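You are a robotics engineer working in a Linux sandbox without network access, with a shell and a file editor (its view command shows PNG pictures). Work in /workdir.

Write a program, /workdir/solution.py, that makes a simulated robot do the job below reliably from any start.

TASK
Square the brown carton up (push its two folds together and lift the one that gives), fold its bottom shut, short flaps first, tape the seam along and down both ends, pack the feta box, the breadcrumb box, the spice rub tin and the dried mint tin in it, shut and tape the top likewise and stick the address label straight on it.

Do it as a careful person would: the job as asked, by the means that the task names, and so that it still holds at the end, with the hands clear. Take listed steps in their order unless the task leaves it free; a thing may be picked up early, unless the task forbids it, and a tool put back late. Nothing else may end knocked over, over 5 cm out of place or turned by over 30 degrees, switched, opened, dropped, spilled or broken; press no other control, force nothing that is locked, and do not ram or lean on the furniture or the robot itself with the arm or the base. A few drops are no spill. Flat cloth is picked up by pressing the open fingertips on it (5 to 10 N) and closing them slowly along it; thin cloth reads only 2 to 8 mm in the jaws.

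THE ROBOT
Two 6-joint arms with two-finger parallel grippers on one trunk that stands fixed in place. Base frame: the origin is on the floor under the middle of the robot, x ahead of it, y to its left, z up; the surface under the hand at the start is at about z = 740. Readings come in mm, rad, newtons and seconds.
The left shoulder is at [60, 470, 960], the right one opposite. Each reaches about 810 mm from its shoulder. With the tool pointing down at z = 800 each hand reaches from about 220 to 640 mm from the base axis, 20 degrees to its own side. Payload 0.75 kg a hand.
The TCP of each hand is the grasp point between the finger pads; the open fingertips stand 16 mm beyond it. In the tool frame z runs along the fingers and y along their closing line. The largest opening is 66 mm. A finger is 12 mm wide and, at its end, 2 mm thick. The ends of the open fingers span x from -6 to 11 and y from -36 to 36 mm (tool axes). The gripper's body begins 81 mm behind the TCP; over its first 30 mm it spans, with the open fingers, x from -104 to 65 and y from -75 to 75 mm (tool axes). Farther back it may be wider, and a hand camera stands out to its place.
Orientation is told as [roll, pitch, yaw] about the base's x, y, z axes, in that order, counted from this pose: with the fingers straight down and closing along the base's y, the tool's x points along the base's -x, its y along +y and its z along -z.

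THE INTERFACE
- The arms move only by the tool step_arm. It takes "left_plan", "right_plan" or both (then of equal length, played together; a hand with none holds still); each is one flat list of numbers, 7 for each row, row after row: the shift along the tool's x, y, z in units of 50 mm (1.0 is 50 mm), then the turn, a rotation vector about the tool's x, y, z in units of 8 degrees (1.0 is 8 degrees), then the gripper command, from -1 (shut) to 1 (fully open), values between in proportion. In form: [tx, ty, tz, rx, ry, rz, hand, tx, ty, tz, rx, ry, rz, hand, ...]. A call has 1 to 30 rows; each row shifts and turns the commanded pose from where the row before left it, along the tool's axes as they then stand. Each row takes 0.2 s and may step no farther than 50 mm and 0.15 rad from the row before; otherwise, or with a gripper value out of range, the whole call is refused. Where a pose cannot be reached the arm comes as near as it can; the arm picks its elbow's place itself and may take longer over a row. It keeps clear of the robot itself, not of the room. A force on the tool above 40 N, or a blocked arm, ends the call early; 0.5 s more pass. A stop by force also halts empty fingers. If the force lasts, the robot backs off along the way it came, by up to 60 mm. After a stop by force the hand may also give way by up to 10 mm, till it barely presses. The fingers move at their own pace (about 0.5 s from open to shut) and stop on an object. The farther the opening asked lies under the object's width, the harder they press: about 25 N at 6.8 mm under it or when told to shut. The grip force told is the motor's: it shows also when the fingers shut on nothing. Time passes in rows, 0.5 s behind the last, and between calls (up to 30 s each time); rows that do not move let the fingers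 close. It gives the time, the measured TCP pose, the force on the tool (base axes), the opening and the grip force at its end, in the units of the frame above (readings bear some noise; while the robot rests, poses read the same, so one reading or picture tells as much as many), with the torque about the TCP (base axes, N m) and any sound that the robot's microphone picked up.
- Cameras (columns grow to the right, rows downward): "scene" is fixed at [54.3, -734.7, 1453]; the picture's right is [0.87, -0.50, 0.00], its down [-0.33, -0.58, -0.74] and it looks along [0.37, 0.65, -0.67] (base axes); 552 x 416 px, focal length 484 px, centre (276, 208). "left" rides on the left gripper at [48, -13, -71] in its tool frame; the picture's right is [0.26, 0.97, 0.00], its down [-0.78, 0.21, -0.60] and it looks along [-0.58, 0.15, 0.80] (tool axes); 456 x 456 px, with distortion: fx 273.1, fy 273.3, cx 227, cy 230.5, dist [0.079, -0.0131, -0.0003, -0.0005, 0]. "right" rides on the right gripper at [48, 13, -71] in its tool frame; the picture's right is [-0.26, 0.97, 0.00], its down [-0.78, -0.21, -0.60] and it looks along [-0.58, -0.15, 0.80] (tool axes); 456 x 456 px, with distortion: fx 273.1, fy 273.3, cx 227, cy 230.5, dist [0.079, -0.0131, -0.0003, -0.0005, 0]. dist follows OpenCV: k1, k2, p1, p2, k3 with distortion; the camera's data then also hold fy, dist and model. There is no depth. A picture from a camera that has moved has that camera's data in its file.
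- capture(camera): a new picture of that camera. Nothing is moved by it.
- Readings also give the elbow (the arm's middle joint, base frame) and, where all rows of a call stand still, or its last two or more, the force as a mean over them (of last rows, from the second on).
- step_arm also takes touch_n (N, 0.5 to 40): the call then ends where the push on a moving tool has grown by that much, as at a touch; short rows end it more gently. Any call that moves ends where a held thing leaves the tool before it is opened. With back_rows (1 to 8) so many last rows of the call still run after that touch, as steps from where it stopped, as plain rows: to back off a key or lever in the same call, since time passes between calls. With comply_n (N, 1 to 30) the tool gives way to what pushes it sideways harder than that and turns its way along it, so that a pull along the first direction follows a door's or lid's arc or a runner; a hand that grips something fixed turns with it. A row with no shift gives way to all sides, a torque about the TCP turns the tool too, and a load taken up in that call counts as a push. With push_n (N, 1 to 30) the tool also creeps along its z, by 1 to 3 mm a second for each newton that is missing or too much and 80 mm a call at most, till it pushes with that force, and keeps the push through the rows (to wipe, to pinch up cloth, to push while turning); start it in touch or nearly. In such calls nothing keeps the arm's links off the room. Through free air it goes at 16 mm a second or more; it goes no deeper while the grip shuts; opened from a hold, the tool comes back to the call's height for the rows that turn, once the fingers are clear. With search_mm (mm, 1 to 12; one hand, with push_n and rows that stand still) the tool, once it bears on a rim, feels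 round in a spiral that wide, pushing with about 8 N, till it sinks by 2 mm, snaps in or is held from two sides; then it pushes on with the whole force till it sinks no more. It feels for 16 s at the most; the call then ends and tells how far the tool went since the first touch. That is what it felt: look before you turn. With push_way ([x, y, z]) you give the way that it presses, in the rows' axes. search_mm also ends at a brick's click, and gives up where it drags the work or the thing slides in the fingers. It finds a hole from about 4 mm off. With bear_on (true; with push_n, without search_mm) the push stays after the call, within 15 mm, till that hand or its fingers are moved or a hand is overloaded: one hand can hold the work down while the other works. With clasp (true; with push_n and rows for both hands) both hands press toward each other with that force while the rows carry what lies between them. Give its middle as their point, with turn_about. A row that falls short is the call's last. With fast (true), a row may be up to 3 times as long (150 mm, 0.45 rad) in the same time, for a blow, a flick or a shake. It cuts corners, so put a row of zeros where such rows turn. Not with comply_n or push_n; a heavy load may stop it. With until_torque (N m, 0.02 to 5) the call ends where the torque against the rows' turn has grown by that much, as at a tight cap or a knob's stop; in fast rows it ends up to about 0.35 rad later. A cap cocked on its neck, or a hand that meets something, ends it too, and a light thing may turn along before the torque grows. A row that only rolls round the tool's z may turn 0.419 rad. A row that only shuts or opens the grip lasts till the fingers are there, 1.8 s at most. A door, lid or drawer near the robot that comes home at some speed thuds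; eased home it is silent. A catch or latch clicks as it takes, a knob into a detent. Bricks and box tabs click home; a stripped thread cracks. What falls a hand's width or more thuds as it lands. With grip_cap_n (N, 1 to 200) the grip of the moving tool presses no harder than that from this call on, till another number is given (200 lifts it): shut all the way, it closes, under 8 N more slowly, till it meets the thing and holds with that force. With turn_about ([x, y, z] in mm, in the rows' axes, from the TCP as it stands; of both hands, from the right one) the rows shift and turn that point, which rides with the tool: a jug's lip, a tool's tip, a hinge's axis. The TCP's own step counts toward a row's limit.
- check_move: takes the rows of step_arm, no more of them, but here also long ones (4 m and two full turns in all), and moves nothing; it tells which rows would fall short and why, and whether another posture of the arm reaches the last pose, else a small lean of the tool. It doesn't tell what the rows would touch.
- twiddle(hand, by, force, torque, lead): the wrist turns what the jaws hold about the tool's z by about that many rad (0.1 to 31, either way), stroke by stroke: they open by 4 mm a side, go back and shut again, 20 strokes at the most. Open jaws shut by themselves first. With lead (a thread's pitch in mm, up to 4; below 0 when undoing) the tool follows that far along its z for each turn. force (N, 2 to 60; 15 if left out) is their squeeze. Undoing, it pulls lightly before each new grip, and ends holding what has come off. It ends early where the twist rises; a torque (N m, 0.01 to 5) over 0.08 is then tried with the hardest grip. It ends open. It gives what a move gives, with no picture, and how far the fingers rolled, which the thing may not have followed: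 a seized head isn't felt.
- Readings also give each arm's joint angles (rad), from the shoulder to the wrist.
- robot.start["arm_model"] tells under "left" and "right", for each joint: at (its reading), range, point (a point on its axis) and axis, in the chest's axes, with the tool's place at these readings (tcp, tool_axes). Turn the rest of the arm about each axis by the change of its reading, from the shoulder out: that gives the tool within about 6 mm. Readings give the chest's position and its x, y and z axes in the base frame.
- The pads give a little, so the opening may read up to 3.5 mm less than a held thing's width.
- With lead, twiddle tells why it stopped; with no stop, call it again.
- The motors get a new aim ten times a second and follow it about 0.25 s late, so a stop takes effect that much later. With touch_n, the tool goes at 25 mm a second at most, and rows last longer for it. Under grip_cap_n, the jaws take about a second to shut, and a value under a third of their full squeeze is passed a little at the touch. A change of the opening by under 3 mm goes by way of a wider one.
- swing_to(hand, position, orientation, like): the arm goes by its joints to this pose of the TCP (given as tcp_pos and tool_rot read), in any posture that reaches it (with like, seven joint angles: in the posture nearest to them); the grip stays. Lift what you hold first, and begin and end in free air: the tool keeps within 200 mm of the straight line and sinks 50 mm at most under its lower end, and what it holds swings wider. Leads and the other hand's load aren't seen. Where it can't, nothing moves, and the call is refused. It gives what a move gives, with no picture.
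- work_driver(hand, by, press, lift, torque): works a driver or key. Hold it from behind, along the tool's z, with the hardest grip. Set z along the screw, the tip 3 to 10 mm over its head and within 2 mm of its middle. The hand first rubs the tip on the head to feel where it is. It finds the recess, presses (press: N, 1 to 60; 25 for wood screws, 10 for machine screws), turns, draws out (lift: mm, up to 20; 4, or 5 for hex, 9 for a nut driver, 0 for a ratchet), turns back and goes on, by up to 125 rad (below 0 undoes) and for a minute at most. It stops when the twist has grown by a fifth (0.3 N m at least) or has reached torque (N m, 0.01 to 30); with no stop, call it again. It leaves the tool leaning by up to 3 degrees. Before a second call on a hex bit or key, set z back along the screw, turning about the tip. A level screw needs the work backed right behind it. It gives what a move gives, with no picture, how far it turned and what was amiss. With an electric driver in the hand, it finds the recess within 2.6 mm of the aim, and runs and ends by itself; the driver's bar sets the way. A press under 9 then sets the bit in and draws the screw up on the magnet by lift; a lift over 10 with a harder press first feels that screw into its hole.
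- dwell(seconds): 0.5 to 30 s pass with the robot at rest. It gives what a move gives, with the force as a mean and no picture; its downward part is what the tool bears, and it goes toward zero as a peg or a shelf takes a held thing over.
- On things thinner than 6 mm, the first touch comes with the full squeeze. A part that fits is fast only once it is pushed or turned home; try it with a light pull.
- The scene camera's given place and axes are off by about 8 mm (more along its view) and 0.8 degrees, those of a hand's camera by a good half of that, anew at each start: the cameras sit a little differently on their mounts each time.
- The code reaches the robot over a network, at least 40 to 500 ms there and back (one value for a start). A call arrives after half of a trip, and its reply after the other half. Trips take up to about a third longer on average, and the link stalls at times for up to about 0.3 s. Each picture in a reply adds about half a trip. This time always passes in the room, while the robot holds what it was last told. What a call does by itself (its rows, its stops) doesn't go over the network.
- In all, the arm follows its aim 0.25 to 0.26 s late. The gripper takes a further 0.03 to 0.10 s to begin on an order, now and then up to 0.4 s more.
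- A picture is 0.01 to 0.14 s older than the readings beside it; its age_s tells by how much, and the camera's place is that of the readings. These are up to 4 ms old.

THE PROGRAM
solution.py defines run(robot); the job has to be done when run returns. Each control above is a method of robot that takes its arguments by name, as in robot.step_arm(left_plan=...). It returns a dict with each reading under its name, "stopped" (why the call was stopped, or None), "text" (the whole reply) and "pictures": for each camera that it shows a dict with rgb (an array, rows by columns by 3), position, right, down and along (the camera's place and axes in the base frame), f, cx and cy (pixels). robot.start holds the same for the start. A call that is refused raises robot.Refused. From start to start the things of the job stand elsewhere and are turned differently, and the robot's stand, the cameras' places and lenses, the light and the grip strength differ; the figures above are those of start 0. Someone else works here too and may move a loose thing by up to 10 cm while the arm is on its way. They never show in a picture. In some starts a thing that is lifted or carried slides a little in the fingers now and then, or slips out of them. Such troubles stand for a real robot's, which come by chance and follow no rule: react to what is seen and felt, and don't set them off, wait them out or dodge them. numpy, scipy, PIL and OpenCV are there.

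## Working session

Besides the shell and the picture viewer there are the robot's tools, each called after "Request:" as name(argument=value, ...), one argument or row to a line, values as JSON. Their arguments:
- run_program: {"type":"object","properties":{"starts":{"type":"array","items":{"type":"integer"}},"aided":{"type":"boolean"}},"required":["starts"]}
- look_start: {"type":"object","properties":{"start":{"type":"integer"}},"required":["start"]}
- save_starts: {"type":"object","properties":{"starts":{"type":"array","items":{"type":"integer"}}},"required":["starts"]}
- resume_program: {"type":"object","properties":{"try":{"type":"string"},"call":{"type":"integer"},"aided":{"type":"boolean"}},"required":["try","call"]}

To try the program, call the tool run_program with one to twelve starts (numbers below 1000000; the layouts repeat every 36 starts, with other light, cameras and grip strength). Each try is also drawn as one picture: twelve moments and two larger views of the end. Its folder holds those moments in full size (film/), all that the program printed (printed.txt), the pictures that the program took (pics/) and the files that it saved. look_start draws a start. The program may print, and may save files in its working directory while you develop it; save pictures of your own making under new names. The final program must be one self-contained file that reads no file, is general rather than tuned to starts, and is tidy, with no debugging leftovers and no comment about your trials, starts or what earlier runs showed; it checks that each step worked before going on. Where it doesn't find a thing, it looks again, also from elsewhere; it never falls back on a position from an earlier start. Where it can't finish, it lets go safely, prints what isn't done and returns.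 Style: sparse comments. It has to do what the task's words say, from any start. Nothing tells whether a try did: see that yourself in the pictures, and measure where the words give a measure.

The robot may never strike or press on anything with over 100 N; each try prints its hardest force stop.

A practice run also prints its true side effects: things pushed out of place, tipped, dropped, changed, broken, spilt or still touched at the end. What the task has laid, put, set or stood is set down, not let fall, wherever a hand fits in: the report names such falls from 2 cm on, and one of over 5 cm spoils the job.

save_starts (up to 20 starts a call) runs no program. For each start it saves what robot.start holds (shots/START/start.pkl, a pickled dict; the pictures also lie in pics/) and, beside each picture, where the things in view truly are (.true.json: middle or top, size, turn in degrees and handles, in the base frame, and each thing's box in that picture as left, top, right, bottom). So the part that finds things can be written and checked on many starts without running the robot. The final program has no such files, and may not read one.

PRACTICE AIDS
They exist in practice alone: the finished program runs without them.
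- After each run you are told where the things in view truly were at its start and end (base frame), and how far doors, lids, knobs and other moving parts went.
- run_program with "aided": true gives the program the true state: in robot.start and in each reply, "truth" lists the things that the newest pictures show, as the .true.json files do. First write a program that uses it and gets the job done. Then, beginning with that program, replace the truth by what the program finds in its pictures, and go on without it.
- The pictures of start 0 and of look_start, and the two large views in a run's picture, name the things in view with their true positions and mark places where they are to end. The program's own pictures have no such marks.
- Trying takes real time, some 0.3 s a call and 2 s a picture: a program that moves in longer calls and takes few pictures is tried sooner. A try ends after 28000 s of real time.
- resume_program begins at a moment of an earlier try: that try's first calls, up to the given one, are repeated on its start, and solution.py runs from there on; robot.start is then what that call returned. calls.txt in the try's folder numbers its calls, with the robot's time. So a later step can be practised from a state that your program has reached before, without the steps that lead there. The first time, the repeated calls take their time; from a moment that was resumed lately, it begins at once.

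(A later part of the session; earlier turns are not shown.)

```bash
cd /workdir; ls runs | tail -12; wc -l src/*.py
```

```text
067_start91
067_start92
068_start72
068_start73
068_start76
068_start77
068_start80
068_start81
068_start84
068_start85
068_start89
068_start92
   121 src/base.py
    51 src/body.py
   160 src/calib.py
    39 src/cam.py
    89 src/carry.py
    96 src/dev.py
    30 src/exp63.py
   178 src/fold.py
    87 src/label.py
    61 src/main.py
   171 src/pack.py
   387 src/rig.py
   186 src/see.py
   181 src/square.py
   246 src/tape.py
   304 src/things.py
  2387 total
```

```bash
cd /workdir; cat src/pack.py
```

```text
EDGE = 238.0


def floor_at(rig, point):
    return BOARD if clearance(A([[point[0], point[1], TABLE + 4]]), rig.world['board']) < -3 else TABLE


def pick_up(rig, arm, item, toward, grip):
    rig.travel(arm, rig.choose(arm, {0: item.way(item.foot, toward, grip)}, (item.name, 'table'))[1], 1.0)
    toward -= item.turn
    for height, slack in ((36, 30), (0, 12)):
        confirm(rig, item, arm, slack)
        item.floor = floor_at(rig, item.centre)
        rig.go(arm, item.hold(item.foot, item.turn + toward, grip, height), speed=18 if height else 10)
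        if height:
            rig.settle(arm)
    rig.fingers(arm, 0)
    if abs(arm.opening - item.size[1] + 1) > 5:
        rig.fingers(arm, 66)
        raise Failed(f'the {item.name} is not in the hand')
    p, R = arm.target
    arm.take(item, 0.12, 15 * EZ, (item.boxes()[0].edges() - p) @ R)
    del rig.world[item.name]
    rig.go(arm, item.hold(item.foot, item.turn + toward, grip, 70), speed=18)


def set_down(rig, arm, item, foot, toward, grip, approach=(EZ * 70, EZ * 14)):
    """Lowers the item by the offsets in approach to its place, and lets go."""
    stops = [item.hold(foot + offset, toward, grip) for offset in approach]
    rig.travel(arm, rig.choose(arm, {0: stops}, ('table', 'carton'))[1], speed=30)
    for stop in stops[1:]:
        rig.go(arm, stop, speed=18)
        rig.settle(arm, tolerance=1.6)
    rig.go(arm, item.hold(foot, toward, grip, -1, 4), speed=5)
    if arm.miss[2] > 12:
        rig.go(arm, stops[1], speed=12)
        raise Failed(f'the {item.name} does not go down')
    arm.unload()
    rig.go(arm, item.hold(foot, toward, grip)._replace(grip=1.0), rest=2)
    item.place((foot[0], foot[1], toward))
    item.floor = foot[2]
    rig.world[item.name] = item.boxes()
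    rig.go(arm, item.hold(foot, toward, grip, 25), stops[0], speed=15)


def reaches(rig, arm, item, foot, toward, grip, height=90):
    return rig.rate(arm, item.way(foot, toward, grip, height), (item.name, 'table', 'arm'))[0]


def free_spots(rig, item):
    """Places between the arms where the item would stand free and level, with its heading there."""
    spots = []
    for x, y, h in itertools.product((275, 300, 330, 360, 400), range(-120, 91, 15), (60,) if item.round else (45, 90, 0, 135)):
        foot = A([x, y, floor_at(rig, (x, y))])
        points = Box(foot + EZ * 20, rot(EZ, h), item.size + [12, 12, 0]).edges()
        level = {floor_at(rig, p) for p in points[points[:, 2] < foot[2] + 10]}
        free = clearance(points, rig.obstacles(item.name, 'board'))
        if len(level) == 1 and free > 4 and points[:, 0].min() > EDGE:
            spots.append((abs(y - 10) + x - 4 * min(free, 25), h, foot))
    return [spot[1:] for spot in sorted(spots, key=lambda spot: spot[0])]


def next_move(rig, item, foot, toward):
    """Hand, heading, grip and (for the left hand) the spot at which the right one can take over; or None."""
    left, right = rig.left, rig.right
    options = [(k, 0) for k in (0, 8, 13, 18)] if item.round else [(k, d) for d in (0, 12, 20, 26) for k in (0, 8, 15)]
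    rated = [(reaches(rig, right, item, foot, toward, grip, 60), grip) for grip in options]
    grips = [grip for score, grip in sorted(rated, key=lambda pair: -min(pair[0], 11)) if score > max(rated)[0] - 4 or score > 8]
    for grip, h in itertools.product(grips[:4], item.headings()):
        if reaches(rig, right, item, item.foot, h, grip) > 8:
            return right, h, grip, None
    takes = []
    for k in (0, 15, -15, 30, -30):
        takes += [(k, h) for h in item.headings() if reaches(rig, left, item, item.foot, h, (k, 0)) > 8][:1]
    for h, spot in free_spots(rig, item):
        ends = [h + turn for turn in (range(0, 360, 45) if item.round else (0, 180))]
        if any(reaches(rig, right, item, spot, end, grips[0]) > 10 for end in ends):
            for (k, h), end in itertools.product(takes, ends):
                if reaches(rig, left, item, spot, end, (k, 0), 70) > 9:
                    return left, h, (k, 0), (spot, end)


def place_for(box, item, packed):
    """Foot and heading in the carton: the boxes are stacked at its front, the tins at its back."""
    foot = box.at(0, 49 if item.round else -32, 4 - box.height)
    return foot + EZ * sum(other.size[2] for other in packed if math.dist(other.centre, foot) < 45), box.turn + 90


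def put_in(rig, box, item, foot, toward):
    rim, inward = box.at(0, 0, 0)[2] - foot[2], box.n * (-1 if item.round else 1)
    over = [EZ * (rim + 85) + inward * 14, EZ * (rim + 14) + inward * 14, EZ * (rim - 6) + inward * 12, EZ * (rim - 10)]
    set_down(rig, rig.right, item, foot, toward, item.grip, over + [EZ * 12] * int(rim > 30))
    if not item.sight([rig.look(rig.right)], 60):
        point_camera(rig, rig.right, foot + EZ * item.size[2], 280, [(k, toward + h, 0) for k in (0, 5) for h in (0, 20, -20)])
        locate(rig, item, [rig.look(rig.right)], 60)
    return math.dist(item.foot, foot) < 25


def pack(rig, box, item, packed):
    """Tells whether the item has got into the carton."""
    left, right = rig.left, rig.right
    for _ in range(8):
        place = place_for(box, item, packed)
        with recovering(rig):
            if left.load:
                set_down(rig, left, item, item.foot, item.turn, item.grip)
            if not right.load:
                move = next_move(rig, item, *place)
                if not move:
                    return clearance(item.foot[None] + EZ * 20, box.block(0)) < -15
                arm, toward, item.grip, spot = move
                rig.travel(left if arm is right else right, PARKED)
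                pick_up(rig, arm, item, toward, item.grip)
                if spot:
                    set_down(rig, left, item, *spot, item.grip)
                    continue
            if put_in(rig, box, item, *place):
                return True
        if not left.load and not right.load:
            item.floor = floor_at(rig, item.centre)
            locate(rig, item, reach=200)
        inspect(rig, box)
    raise Failed(f'the {item.name} is not in the carton')


def slide(rig, item, shift):
    """Drags the item with the fingertips on its top."""
    top, ahead = item.foot + EZ * item.size[2] - unit(shift) * 10, unit(shift)
    arm, other = (rig.left, rig.right) if top[1] > 0 else (rig.right, rig.left)
    points = (top + EZ * 45, SLACK), (top, -EZ * 9), (top + shift, ahead * 3 - EZ * 9), (top + shift + EZ * 45, SLACK)
    ways = {(k, h): [at(p, lean(k, heading(bearing(top - shoulder(arm.hand)) + h)), SHUT, push, UNDER) for p, push in points]
            for k in (5, 18, 30) for h in (0, 30, -30, 60, -60)}
    pick, q = rig.choose(arm, ways, (item.name, 'arm'))
    rig.travel(other, PARKED)
    rig.travel(arm, q, SHUT)
    rig.settle(arm, tolerance=2.0)
    rig.go(arm, *ways[pick][1:], speed=6)


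def make_room(rig, box, rest, packed):
    """Slides one of the goods to where a hand can take it."""
    for length, item, way in itertools.product((25, 45, 70), rest, (90, -90, 0, 180, 45, -45, 135, -135)):
        shift, there = heading(item.turn + way) * length, copy.copy(item)
        there.place(item.pose + shift)
        path = item.boxes()[0].edges() + np.linspace(0, 1, 5)[:, None, None] * shift
        room = [clearance(points, rig.obstacles(item.name, 'board')) for points in path]
        level = floor_at(rig, there.centre + unit(shift) * 15) == item.floor and path[..., 0].min() > EDGE
        if level and min(room) > min(room[0], 6) - 1 and next_move(rig, there, *place_for(box, item, packed)):
            with recovering(rig):
                slide(rig, item, shift)
            break
    for item in rest:
        locate(rig, item)


def pack_all(rig, box, goods):
    """In the given order, unless one has to make room for another."""
    packed, rest = [], list(goods)
    for _ in range(12):
        item = next((item for item in rest if next_move(rig, item, *place_for(box, item, packed))), None)
        if item is None:
            make_room(rig, box, rest, packed)
        elif pack(rig, box, item, packed):
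            packed.append(item)
            rest.remove(item)
        if not rest:
            for item in goods:
                del rig.world[item.name]
            inspect(rig, box)
            return
    raise Failed(f'the {rest[0].name} is out of reach')
```

```bash
cd /workdir; python3 lg.py 068_start85 255 275; echo; python3 lg.py 068_start89 290 310; tail -30 runs/068_start85/notes.txt; echo; tail -30 runs/068_start89/notes.txt; cat lg.py
```

```text
255 pick_up 3 t=538 | [390 130 804] e[3 2 2] F[ 2 -2  3] 66 | [ 361 -390 1079] e[-1 -1 -1] F[-0  0  4] 66 
256 pick_up 1 t=538 | [388 130 801] e[ 1  2 -1] F[ 2 -1  3] 66 | [ 361 -390 1079] e[-1 -1 -1] F[-0  0  2] 66 
257 pick_up 1 t=539 | [386 128 805] e[-1 -0  3] F[ 2 -2 -3] 66 | [ 361 -390 1079] e[-0 -1 -1] F[-0  0  2] 66 
258 pick_up 1 t=540 | [387 128 803] e[ 0 -0  1] F[-5  4  2] 66 | [ 361 -390 1079] e[-0 -1 -1] F[-1 -0  2] 66 
260 pick_up 4 t=542 | [386 129 766] e[-1  1 -1] F[ 1 -2  3] 66 | [ 361 -390 1078] e[-1 -1 -2] F[-0 -1  2] 66 
261 pick_up 2 t=544 | [386 129 765] e[-1  0 -1] F[ 2 -2  9] 51 | [ 361 -390 1078] e[-1 -1 -2] F[-1  0  2] 66 
262 pick_up 4 t=545 | [386 128 832] e[-1 -0 -4] F[-1  2 -6] 51 | [ 361 -390 1078] e[-1 -1 -2] F[-2  0  2] 66 
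263 set_down 30 t=552 | [273  12 827] e[-2  1 -1] F[-4 10 -2] 51 | [ 361 -390 1077] e[-1 -1 -3] F[-1  0  1] 66 
264 set_down 4 t=553 | [274  12 773] e[-1  0  1] F[ 1 -3  1] 51 | [ 361 -390 1077] e[-1 -1 -3] F[-2  0 -0] 66 
265 set_down 1 t=554 | [274  13 770] e[-1  2 -2] F[-5 10  0] 51 | [ 361 -390 1077] e[-1 -1 -3] F[-1  0  0] 66 
266 set_down 1 t=555 | [276  11 774] e[ 1 -1  2] F[-1  2 -5] 51 | [ 361 -390 1077] e[-1 -1 -3] F[-1 -0 -0] 66 
267 set_down 1 t=556 | [276  11 773] e[ 1 -0  1] F[  5 -11  -4] 51 | [ 361 -390 1076] e[-0 -1 -4] F[-0  0 -1] 66 
268 set_down 3 t=557 | [277  13 756] e[ 2  1 -1] F[-1  3  9] 51 | [ 361 -390 1076] e[-0 -1 -4] F[-1  1  0] 66 
269 set_down 3 t=558 | [276  11 759] e[1 0 1] F[ 3 -9 -4] 66 | [ 361 -390 1076] e[-0 -1 -4] F[-2 -0  0] 66 
270 set_down 5 t=560 | [276  10 829] e[ 1 -1  1] F[-2  2 -4] 66 | [ 361 -390 1076] e[-0 -1 -4] F[-1 -0 -0] 66 thud
271 pack 16 t=564 | [ 363  389 1079] e[ 1  1 -2] F[ 8 -2  3] 66 | [ 361 -390 1076] e[-0 -1 -4] F[-1  0  0] 66 
272 pick_up 19 t=568 | [ 362  390 1078] e[ 0  1 -3] F[ 6 -2  1] 66 | [276  34 850] e[ 1 -3  1] F[2 3 2] 66 
275 locate 14 t=572 | [177 102 951] e[-1 -1 -3] F[ 0 -2  4] 66 | [276  34 848] e[ 1 -3 -1] F[0 0 2] 66 

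291 pack 6 t=731 | [ 292  -38 1106] e[-1  1  0] F[ 3 -5 -1] 66 | [ 359 -388 1083] e[-2  1  1] F[1 1 4] 66 
292 pick_up 13 t=734 | [462 260 858] e[ 1 -1  2] F[ 2 -2  4] 66 | [ 359 -389 1082] e[-2  0 -0] F[-1  1  4] 66 
294 pick_up 3 t=736 | [460 257 804] e[ 0 -3  2] F[3 0 4] 66 | [ 359 -389 1082] e[-2  0 -0] F[0 1 3] 66 
295 pick_up 1 t=738 | [459 259 801] e[-1 -2 -1] F[ 8 -4 -3] 66 | [ 359 -389 1082] e[-2  0 -0] F[0 0 1] 66 
296 pick_up 1 t=739 | [461 262 803] e[1 2 0] F[ 6 -4 -5] 66 | [ 359 -389 1080] e[-2  0 -2] F[1 0 1] 66 
297 pick_up 1 t=740 | [461 262 804] e[1 1 1] F[ 3 -1 -4] 66 | [ 359 -389 1080] e[-2  0 -2] F[-1 -1  0] 66 
299 pick_up 4 t=742 | [458 263 767] e[-2  3  0] F[ 3 -2  3] 66 | [ 359 -389 1080] e[-2  0 -2] F[-1  0  2] 66 
300 pick_up 2 t=744 | [458 263 766] e[-2  3 -0] F[ 2 -0 11] 51 | [ 359 -389 1080] e[-2  0 -2] F[-1  0  2] 66 
301 pick_up 4 t=745 | [458 262 833] e[-2  2 -3] F[-1 -0 -6] 51 | [ 359 -389 1080] e[-2  0 -2] F[-0  0  0] 66 
302 set_down 29 t=752 | [275  13 828] e[ 0  1 -1] F[-5 10 -0] 51 | [ 359 -390 1079] e[-2 -0 -3] F[-1  0 -0] 66 
303 set_down 4 t=754 | [274  11 773] e[-1 -0  0] F[ 2 -2  3] 51 | [ 359 -390 1079] e[-2 -0 -3] F[-1  0 -0] 66 
304 set_down 3 t=756 | [273  12 758] e[-2  0  1] F[-1  4 12] 51 | [ 359 -390 1079] e[-2 -0 -3] F[-2  0  1] 66 
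305 set_down 3 t=757 | [272  13 755] e[-2  1 -3] F[-1  3 -4] 66 | [ 359 -390 1079] e[-2 -0 -3] F[-1  0  1] 66 
306 set_down 5 t=759 | [273  11 827] e[-2 -1 -1] F[-0  1 -5] 66 | [ 359 -390 1079] e[-2 -0 -3] F[-1 -0  0] 66 thud, thud
307 pack 16 t=763 | [ 363  388 1080] e[ 1 -2 -3] F[ 8 -2  4] 66 | [ 360 -390 1079] e[-2 -0 -3] F[-0  0  0] 66 
308 pick_up 19 t=768 | [ 361  389 1080] e[-0 -0 -3] F[ 6 -2  3] 66 | [273  36 848] e[-2 -1 -0] F[2 4 4] 66 
210 see carton 2 0.32 [ 390. -216.  -47.] mv=0 err=0,3,-0.0 [90.0, 90.0] [90.0, 90.0] 90 90 90 90
D4@215/452s
236 see carton 2 0.35 [ 393. -214.  -52.] mv=0 err=0,1,0.3 [0.0, 0.0] [0.0, 0.0] 0 1 0 0
250 see carton 2 0.37 [ 389. -217.  -52.] mv=1 err=1,1,-0.1 [0.0, 0.0] [-54.0, -57.0] -52 -55 0 0
D5@251/530s
254 see feta box 1 0.98 [387. 124. -85.] mv=1 err=2,1,0.2
259 see feta box 1 0.98 [387. 125. -85.] mv=0 err=2,2,0.2
270 SOUND ['set_down'] thud
273 MISS feta box 1 -0.23 [275.  15.  90.] mv=0 err=71,45,29.0
273 back_off
276 MISS feta box 1 0.00 [275.  15.  90.] mv=0 err=71,45,29.0
278 MISS feta box 2 -0.32 [275.  15.  90.] mv=0 err=71,45,29.0
280 MISS feta box 3 -0.13 [275.  15.  90.] mv=0 err=71,45,29.0
282 MISS feta box 4 -0.19 [275.  15.  90.] mv=0 err=71,45,29.0
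284 MISS feta box 5 0.00 [275.  15.  90.] mv=0 err=71,45,29.0
286 MISS feta box 6 0.00 [275.  15.  90.] mv=0 err=71,45,29.0
288 MISS feta box 7 0.00 [275.  15.  90.] mv=0 err=71,45,29.0
290 MISS feta box 8 0.00 [275.  15.  90.] mv=0 err=71,45,29.0
Trouble: the feta box is not in sight
290 back_off
293 MISS feta box 1 0.29 [275.  15.  90.] mv=0 err=71,45,29.0
295 MISS feta box 2 -0.29 [275.  15.  90.] mv=0 err=71,45,29.0
297 MISS feta box 3 -0.28 [275.  15.  90.] mv=0 err=71,45,29.0
299 MISS feta box 4 -0.24 [275.  15.  90.] mv=0 err=71,45,29.0
301 MISS feta box 5 0.05 [275.  15.  90.] mv=0 err=71,45,29.0
303 MISS feta box 6 0.05 [275.  15.  90.] mv=0 err=71,45,29.0
305 MISS feta box 7 0.05 [275.  15.  90.] mv=0 err=71,45,29.0
307 MISS feta box 8 0.00 [275.  15.  90.] mv=0 err=71,45,29.0
307 FAILED the feta box is not in sight ['fill', 'pack_all', 'pack', 'locate']
307 back_off

238 see carton 2 0.38 [ 393. -213.  -52.] mv=1 err=2,3,0.8 [90.0, 90.0] [90.0, 90.0] 90 90 90 90
257 see carton 2 0.31 [ 391. -213.  -51.] mv=0 err=2,3,0.5 [90.0, 90.0] [90.0, 90.0] 90 90 90 90
275 see carton 2 0.38 [ 393. -215.  -52.] mv=0 err=4,2,0.4 [0.0, 0.0] [0.0, 0.0] 1 0 1 1
289 see carton 2 0.36 [ 388. -217.  -53.] mv=2 err=4,2,0.8 [0.0, 0.0] [-54.0, -57.0] -51 -57 1 1
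D5@290/725s
293 see feta box 1 0.98 [461. 257. -78.] mv=2 err=2,2,0.4
298 see feta box 1 0.98 [461. 257. -78.] mv=0 err=2,2,0.4
306 SOUND ['set_down'] thud, thud
309 MISS feta box 1 -0.14 [275.  15.  90.] mv=0 err=89,-11,14.0
309 back_off
312 MISS feta box 1 0.00 [275.  15.  90.] mv=0 err=89,-11,14.0
314 MISS feta box 2 -0.15 [275.  15.  90.] mv=0 err=89,-11,14.0
316 MISS feta box 3 -0.22 [275.  15.  90.] mv=0 err=89,-11,14.0
318 MISS feta box 4 -0.18 [275.  15.  90.] mv=0 err=89,-11,14.0
320 MISS feta box 5 -0.26 [275.  15.  90.] mv=0 err=89,-11,14.0
322 MISS feta box 6 -0.26 [275.  15.  90.] mv=0 err=89,-11,14.0
324 MISS feta box 7 -0.18 [275.  15.  90.] mv=0 err=89,-11,14.0
326 MISS feta box 8 -0.21 [275.  15.  90.] mv=0 err=89,-11,14.0
Trouble: the feta box is not in sight
326 back_off
329 MISS feta box 1 -0.18 [275.  15.  90.] mv=0 err=89,-11,14.0
331 MISS feta box 2 -0.30 [275.  15.  90.] mv=0 err=89,-11,14.0
333 MISS feta box 3 -0.23 [275.  15.  90.] mv=0 err=89,-11,14.0
335 MISS feta box 4 -0.27 [275.  15.  90.] mv=0 err=89,-11,14.0
337 MISS feta box 5 -0.27 [275.  15.  90.] mv=0 err=89,-11,14.0
339 MISS feta box 6 -0.19 [275.  15.  90.] mv=0 err=89,-11,14.0
341 MISS feta box 7 -0.19 [275.  15.  90.] mv=0 err=89,-11,14.0
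343 MISS feta box 8 -0.20 [275.  15.  90.] mv=0 err=89,-11,14.0
343 FAILED the feta box is not in sight ['fill', 'pack_all', 'pack', 'locate']
343 back_off
import sys; from lib import *
log,V,arms=loadrun(sys.argv[1]); lo,hi=int(sys.argv[2]),int(sys.argv[3])
for n,name,kw,o,A_,*who in log:
    if lo<=n<=hi and 'left_tcp_pos' in o:
        s=f"{n} {who[0][0][:9] if who and who[0] else name[:4]} {len(kw.get('left_plan',kw.get('right_plan',[])))//7} t={o['time_s']:.0f}"
        for h in SIDE:
            a=mkarm(A_[h]); p,R=a.pose; s+=f" | {(p+R@MID).round()} e{(p-a.target[0]).round()} F{a.force.round()} {a.opening:.0f}"
        print(s.replace('. ',' ').replace('.]',']'),o.get('heard') or '')
```

```bash
cd /workdir; cat src/rig.py
```

```text
class Failed(Exception):
    pass


class NoRoom(Failed):
    pass


class Stopped(Failed):
    """A move ended early: by force, by a blocked arm, or because the load left the hand."""


# Degrees a joint trails its aim: per N m of weight, for friction, for friction per N m, and per N m of push.
SAG = A([0, 0.193, 0.064, 0.575, 0.047, 0])
DRAG = A([0.15, 0.49, 0.108, 0.066, 0.197, 0.18])
DRAG_LOAD = A([0, 0.082, 0.077, 0.267, 0.2, 0])
YIELD = A([0.36, 0.25, 0.22, 0.58, 0.6, 0])
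ROW_TURN = math.radians(8)
SLACK = np.zeros(3)
PARKED = np.radians([15, -8, 92, 0, 96, 15])
DECK = span((-300, 176), (-600, 600), (0, 831))
Load = collections.namedtuple('Load', 'thing mass centre')
Stop = collections.namedtuple('Stop', 'p R grip push', defaults=(None, SLACK))


def at(point, R, grip=None, push=SLACK, tip=TIP):
    """The stop that has the fingertips at the point, pushing with so many newtons."""
    return Stop(A(point, float) - R @ tip, R, grip, push)


def interpolate(last, groups, speed, turn):
    """Even steps through groups of stops that are reached together."""
    for group in groups:
        group = [b if b.grip is not None else b._replace(grip=a.grip) for a, b in zip(last, (Stop(*g) for g in group))]
        steps = [(b.p - a.p, rotvec(a.R.T @ b.R), b.push - a.push) for a, b in zip(last, group)]
        need = max(max(np.linalg.norm(d) / speed, math.degrees(np.linalg.norm(v)) / turn, np.linalg.norm(f) / 5) for d, v, f in steps)
        n = max(1, math.ceil(need - 1e-3))
        for t in np.arange(1, n + 1) / n:
            yield [Stop(a.p + d * t, a.R @ from_rotvec(v * t), b.grip, a.push + f * t) for a, b, (d, v, f) in zip(last, group, steps)]
        last = group


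def told_pose(reply, hand):
    return A(reply[hand + '_tcp_pos'], float), Rot.from_euler('xyz', reply[hand + '_tool_rot']).as_matrix() @ DOWN


class Arm:
    """Joint angles here are true ones: the readings plus the calibrated offsets."""

    def __init__(self, hand, reply):
        self.hand = hand
        self.offset, self.mount, self.stand = np.zeros(6), np.zeros(6), np.zeros(3)
        self.way, self.trim = np.zeros(6), np.zeros(6)
        self.grip, self.push = 1.0, SLACK
        self.unload()
        self.read(reply)
        self.halt(reply)

    def halt(self, reply):
        self.aim, self.goal, self.push, self.synced = told_pose(reply, self.hand), self.q, SLACK, False

    def take(self, thing, mass, centre, points, tip=TIP):
        """Notes what the hand holds, in the tool's axes; tip is the point that it pushes with."""
        self.load, self.held, self.tip = Load(thing, mass, centre), points, tip

    def unload(self):
        self.load, self.held, self.tip = None, np.zeros((0, 3)), TIP

    @property
    def lost(self):
        return bool(self.load and self.load.mass and self.opening < 12)

    def read(self, reply):
        self.reading = np.delete(A(reply[self.hand + '_joint angles'], float), 2)
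        self.force = A(reply[self.hand + '_contact_force'], float)
        self.opening = reply[self.hand + '_opening']

    @property
    def q(self):
        return self.reading + self.offset

    def place(self, q):
        p, R = chain(self.hand, q)[:2]
        return p + self.stand, R

    @property
    def pose(self):
        return self.place(self.q)

    @property
    def target(self):
        return self.place(self.goal)

    @property
    def miss(self):
        return self.pose[0] - self.target[0]

    def solve(self, p, R, near=None):
        near = self.goal if near is None else near
        qs = [q for q in postures(self.hand, p - self.stand, R) if slack(q - self.offset) > 0]
        return min(qs, key=lambda q: np.abs(q - near).sum()) if qs else None

    def lead(self, q):
        p, R, P, axes = chain(self.hand, q)
        masses = [((P[1] + P[2]) / 2, 0.8, 2), ((P[2] + P[3]) / 2, 0.9, 3), (P[3] + R[:, 2] * 80, 0.9, 6)]
        if self.load:
            masses.append((p + R @ self.load.centre, self.load.mass, 6))
        g = np.zeros(6)
        for c, m, n in masses:
            r = c - P[:n]
            g[:n] += 0.00981 * m * (r[:, 1] * axes[:n, 0] - r[:, 0] * axes[:n, 1])
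        push = np.cross(axes, p + R @ self.tip - P) @ self.push / 1000
        return np.radians(SAG * g + YIELD * push + self.way * (DRAG + DRAG_LOAD * np.abs(g)))

    def row(self, q, grip, push):
        step = q - self.goal
        self.way = np.clip(self.way + step / 0.001, -1, 1)
        self.trim *= np.exp(-np.abs(step).max() / 0.5)
        self.goal, self.grip, self.push = q, grip, push
        p, R = chain(self.hand, q - self.offset + self.lead(q) + self.trim)[:2]
        p0, R0 = self.aim
        shift, turn = R0.T @ (p - p0), rotvec(R0.T @ R)
        k = min(1.0, 49.0 / (np.linalg.norm(shift) + 1e-9), 0.147 / (np.linalg.norm(turn) + 1e-9))
        self.aim = p0 + R0 @ shift * k, R0 @ from_rotvec(turn * k)
        return [*(shift * k / 50), *(turn * k / ROW_TURN), grip]

    def wait(self, rows=1):
        return [(self.goal, self.grip, self.push)] * rows

    def here(self):
        return Stop(*self.target, self.grip, self.push)

    def line(self, stops, speed=25.0, turn=6.0):
        """Rows (joints, grip, push) through the stops, at mm and degrees a row."""
        return self.rows([stop for stop, in interpolate([self.here()], [[s] for s in stops], speed, turn)])

    def rows(self, stops):
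        q, rows = self.goal, []
        for stop in stops:
            q, last = self.solve(stop.p, stop.R, q), q
            if q is None or np.abs(q - last).max() > 0.7:
                raise Failed(f'the {self.hand} arm cannot reach {np.round(stop.p)}')
            rows.append((q, stop.grip, stop.push))
        return rows

    def ease(self, q):
        """Degrees to spare before a joint's stop, a stretched elbow or a straight wrist."""
        return math.degrees(min(slack(q - self.offset), q[2] - 0.4, abs(q[4]) - 0.08))

    def follow(self, stops):
        """An easy way through the stops, if it can be in the present posture; as its ease and its joint sets."""
        first = Stop(*stops[0])
        path = [first] + [s for s, in interpolate([first], [[s] for s in stops[1:]], 35, 12)]
        best = -99.0, None
        for q in sorted(postures(self.hand, first.p - self.stand, first.R), key=lambda q: np.abs(q - self.goal).sum()):
            qs = [q]
            for stop in path:
                q = self.solve(stop.p, stop.R, q)
                if q is None or np.abs(q - qs[-1]).max() > 0.9:
                    break
                qs.append(q)
            else:
                ease = min(map(self.ease, qs[1:]))
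                if best[0] < min(ease, 10.5):
                    best = ease, [(q, stop.grip) for q, stop in zip(qs[1:], path)]
        return best

    def swing(self, stations, speed=36.0, grip=None):
        """Rows that go by the joints through the given postures."""
        q, rows = self.goal, []
        for q1 in stations:
            poses = [chain(self.hand, q + (q1 - q) * t)[:2] for t in np.linspace(0, 1, 7)]
            need = max(max(np.linalg.norm(a[0] - b[0]) / speed, np.linalg.norm(rotvec(a[1].T @ b[1])) / (speed / 290))
                       for a, b in zip(poses, poses[1:]))
            n = max(1, math.ceil(max(6 * need, np.abs(q1 - q).max() / 0.16)))
            rows += [(q + (q1 - q) * t, self.grip if grip is None else grip, SLACK) for t in np.arange(1, n + 1) / n]
            q = q1
        return rows

    def camera(self, shot):
        """True place and axes of the hand camera for a shot (joint readings, told place, told axes)."""
        reading, place, axes = shot
        p0, R0 = chain(self.hand, reading)[:2]
        p, R = self.place(reading + self.offset)
        return p + R @ (R0.T @ (place - p0) + self.mount[:3]), R @ from_rotvec(self.mount[3:]) @ R0.T @ axes


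class Rig:
    def __init__(self, robot):
        self.robot = robot
        self.left, self.right = Arm('left', robot.start), Arm('right', robot.start)
        self.arms = {'left': self.left, 'right': self.right}
        self.reply = robot.start
        self.world, self.heard, self.hidden = {}, [], set()

    def call(self, name, **args):
        try:
            reply = getattr(self.robot, name)(**args)
        except self.robot.Refused as why:
            self.halt()
            raise Failed(f'the robot refused: {why}') from None
        self.heard += str(reply.get('heard', '')).replace(',', ' ').split()
        if 'left_tcp_pos' in reply:
            self.reply = reply
            for arm in self.arms.values():
                arm.read(reply)
        stopped = reply.get('stopped') or next((f'{key}: {reply[key]}' for key in reply if 'out of reach' in key), None)
        if stopped:
            self.halt()
            raise Stopped(stopped)
        return reply

    def halt(self):
        for arm in self.arms.values():
            arm.halt(self.reply)

    def play(self, plans, rest=0):
        """Runs {arm: rows} together."""
        n = max(len(rows) for rows in plans.values()) + rest
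        for start in range(0, n, 30):
            args = {}
            for arm, rows in plans.items():
                part = [rows[min(i, len(rows) - 1)] for i in range(start, min(start + 30, n))]
                args[arm.hand + '_plan'] = [float(x) for row in part for x in arm.row(*row)]
            self.call('step_arm', **args)
            if any(arm.lost for arm in plans):
                raise Stopped('the load has left the hand')

    def swing_to(self, arm, q):
        """A move through free air that also fixes where the robot's aim lies."""
        arm.way, arm.trim, arm.goal, arm.push, arm.synced = np.sign(q - arm.goal), np.zeros(6), q, SLACK, True
        told = q - arm.offset + arm.lead(q)
        arm.aim = p, R = chain(arm.hand, told)[:2]
        self.call('swing_to', hand=arm.hand, position=p.tolist(), like=np.insert(told, 2, 0).tolist(),
                  orientation=Rot.from_matrix(R @ DOWN).as_euler('xyz').tolist())

    def go(self, arm, *points, speed=25.0, turn=6.0, rest=0):
        self.play({arm: arm.line(points, speed, turn)}, rest)

    def both(self, pairs, speed=25.0, turn=6.0, rest=0):
        """Takes the hands together through pairs of stops (left, right)."""
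        left, right = zip(*interpolate([self.left.here(), self.right.here()], pairs, speed, turn))
        self.play({self.left: self.left.rows(left), self.right: self.right.rows(right)}, rest)

    def obstacles(self, *but):
        return [box for name, parts in self.world.items() if name not in but for box in parts]

    def rooms(self, arm, way, but):
        """The clearances along a way of (joints, grip) from the table, the things and the robot itself."""
        other = self.right if arm is self.left else self.left
        boxes = self.obstacles(*but)
        if 'arm' not in but:
            boxes += arm_shape(other, other.goal, other.grip)[0]
        for q, grip, *_ in way:
            points = arm_shape(arm, q, arm.grip if grip is None else grip)[1]
            room = min(clearance(points, boxes), 1e3 if 'table' in but else points[:, 2].min() - TABLE)
            if clearance(points, [DECK]) < 45:
                room = min(room, clearance(arm_shape(arm, q - arm.offset, 1.0)[1], [DECK]))
            yield room

    def room(self, arm, way, but=()):
        return min(self.rooms(arm, way, but))

    def rate(self, arm, stops, but, floor=-99.0):
        """The lesser of ease and room along the stops, and the posture to begin in."""
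        ease, way = arm.follow(stops)
        return (min(ease, self.room(arm, way, but)), way[0][0]) if way and ease > floor else (-99.0, None)

    def choose(self, arm, options, but=('carton', 'table', 'arm'), enough=12.0):
        """The first of the {option: stops} with ease and room to spare, else the best; and its first posture."""
        best = -99.0, None, None
        for option, stops in options.items():
            score, q = self.rate(arm, stops, but, best[0])
            if score > best[0]:
                best = score, option, q
            if best[0] >= enough:
                break
        if best[0] < -6:
            raise NoRoom(f'the {arm.hand} arm finds no room to work')
        return best[1:]

    def routes(self, arm, q):
        """Lists of postures that lead to q, the plainest first."""
        def raised(q, by):
            p, R = arm.place(q)
            inward = unit((shoulder(arm.hand) - p) * [1, 1, 0])
            ups = (arm.solve(p + EZ * by + inward * k, R, q) for k in (0, 40, 90))
            return [up for up in ups if by and up is not None and np.abs(up - q).max() < 1.2][:1]

        for a, b, parked in ((0, 0, 0), (0, 90, 0), (90, 0, 0), (90, 90, 0), (180, 180, 0), (0, 0, 1), (120, 120, 1)):
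            yield raised(arm.goal, a) + [PARKED] * parked + raised(q, b) + [q]
        dice = np.random.default_rng(0)
        for k in range(70):
            via = arm.goal + (q - arm.goal) * dice.random(6) + dice.normal([0, -0.35, 0, 0, 0, 0], [0.1, 0.2, 0.25, 0.2, 0.3, 0.2])
            yield raised(arm.goal, 60 * (k % 3)) + [np.clip(via, Q_LO + 0.15, Q_HI - 0.15)] + raised(q, 70 * (k % 2)) + [q]

    def travel(self, arm, q, grip=None, speed=36.0, but=(), rest=0):
        """Goes to a posture by the joints, over whatever is in the way; swing_to bridges a straight wrist."""
        grip = arm.grip if grip is None else grip
        if np.abs(q - arm.goal).max() < 1e-4 and grip == arm.grip:
            return
        first, last = self.rooms(arm, [(arm.goal, grip), (q, grip)], but)
        least, best = 21.0, None
        for route in self.routes(arm, q):
            rows, lack = arm.swing(route, speed, grip), 0.0
            for i, room in enumerate(self.rooms(arm, rows, but)):
                lack = max(lack, min(25, first + speed / 6 * i, last + speed / 6 * (len(rows) - 1 - i)) - 3 - room)
                if lack >= least:
                    break
            else:
                least, best = lack, rows
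            if least <= 0:
                break
        if not best:
            raise NoRoom(f'the {arm.hand} arm finds no free way')
        bent = [abs(row[0][4] - arm.offset[4]) > 0.14 for row in best]
        for by_rows, part in itertools.groupby(zip(best, bent, [True] + bent), lambda entry: entry[1] and entry[2]):
            rows, arm.grip = [entry[0] for entry in part], grip
            if by_rows:
                self.play({arm: rows}, rest)
            else:
                self.swing_to(arm, rows[-1][0])
        if not arm.synced or np.abs(arm.q - q).max() > 0.3 or np.linalg.norm(arm.miss) > 20:
            self.swing_to(arm, q)

    def settle(self, *arms, tolerance=1.2):
        """Trims the aim until the free hands stand where they should."""
        for _ in range(3):
            off = [a for a in arms if np.linalg.norm(a.miss) > tolerance]
            if not off:
                return
            for arm in off:
                miss = arm.goal - arm.q
                back = (miss * arm.way < 0) & (np.abs(miss) > 0.0015)
                arm.trim += np.where(back, 0.3, 1.0) * miss
                arm.way = np.where(back, np.sign(miss), arm.way)
            self.play({arm: arm.wait() for arm in off})

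    def fingers(self, arm, opening, rest=1):
        self.play({arm: [(arm.goal, grip_for(opening), arm.push)]}, rest)

    def look(self, arm):
        view = View(self.call('capture', camera=arm.hand)['pictures'][arm.hand])
        view.arm, view.shot = arm, (arm.reading, view.p, view.R)
        view.p, view.R = arm.camera(view.shot)
        return view


def grip_for(opening):
    return float(np.clip(opening / 33.0 - 1, -1, 1))


def camera_frame(hand):
    s = SIDE[hand]
    right = unit([-0.26 * s, 0.97, 0])
    along = A([-0.58, -0.15 * s, 0.80])
    along = unit(along - right * (along @ right))
    return A([48.0, 13.0 * s, -71.0]), np.column_stack([right, np.cross(along, right), along])


def withdraw(rig, arm, shift):
    p, R = arm.target
    rig.go(arm, Stop(p + unit(shift) * 10, R), Stop(p + shift, R), speed=15)


def back_off(rig):
    """Takes the empty hands away from whatever they are near."""
    for arm in rig.arms.values():
        if arm.lost:
            thing = arm.load.thing
            thing.place([*(thing.centre + arm.pose[0])[:2] / 2, thing.turn])
            arm.unload()
            arm.grip = 1.0
        for back, up in ((35, 70), (15, 45), (30, 10)):
            if arm.load is None and rig.room(arm, [(arm.q, arm.grip)], ['arm']) < 30:
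                with contextlib.suppress(Failed):
                    withdraw(rig, arm, EZ * up - arm.target[1][:, 2] * back)
                    break


@contextlib.contextmanager
def recovering(rig):
    try:
        yield
    except Failed as trouble:
        print(f'Trouble: {trouble}')
        back_off(rig)
```

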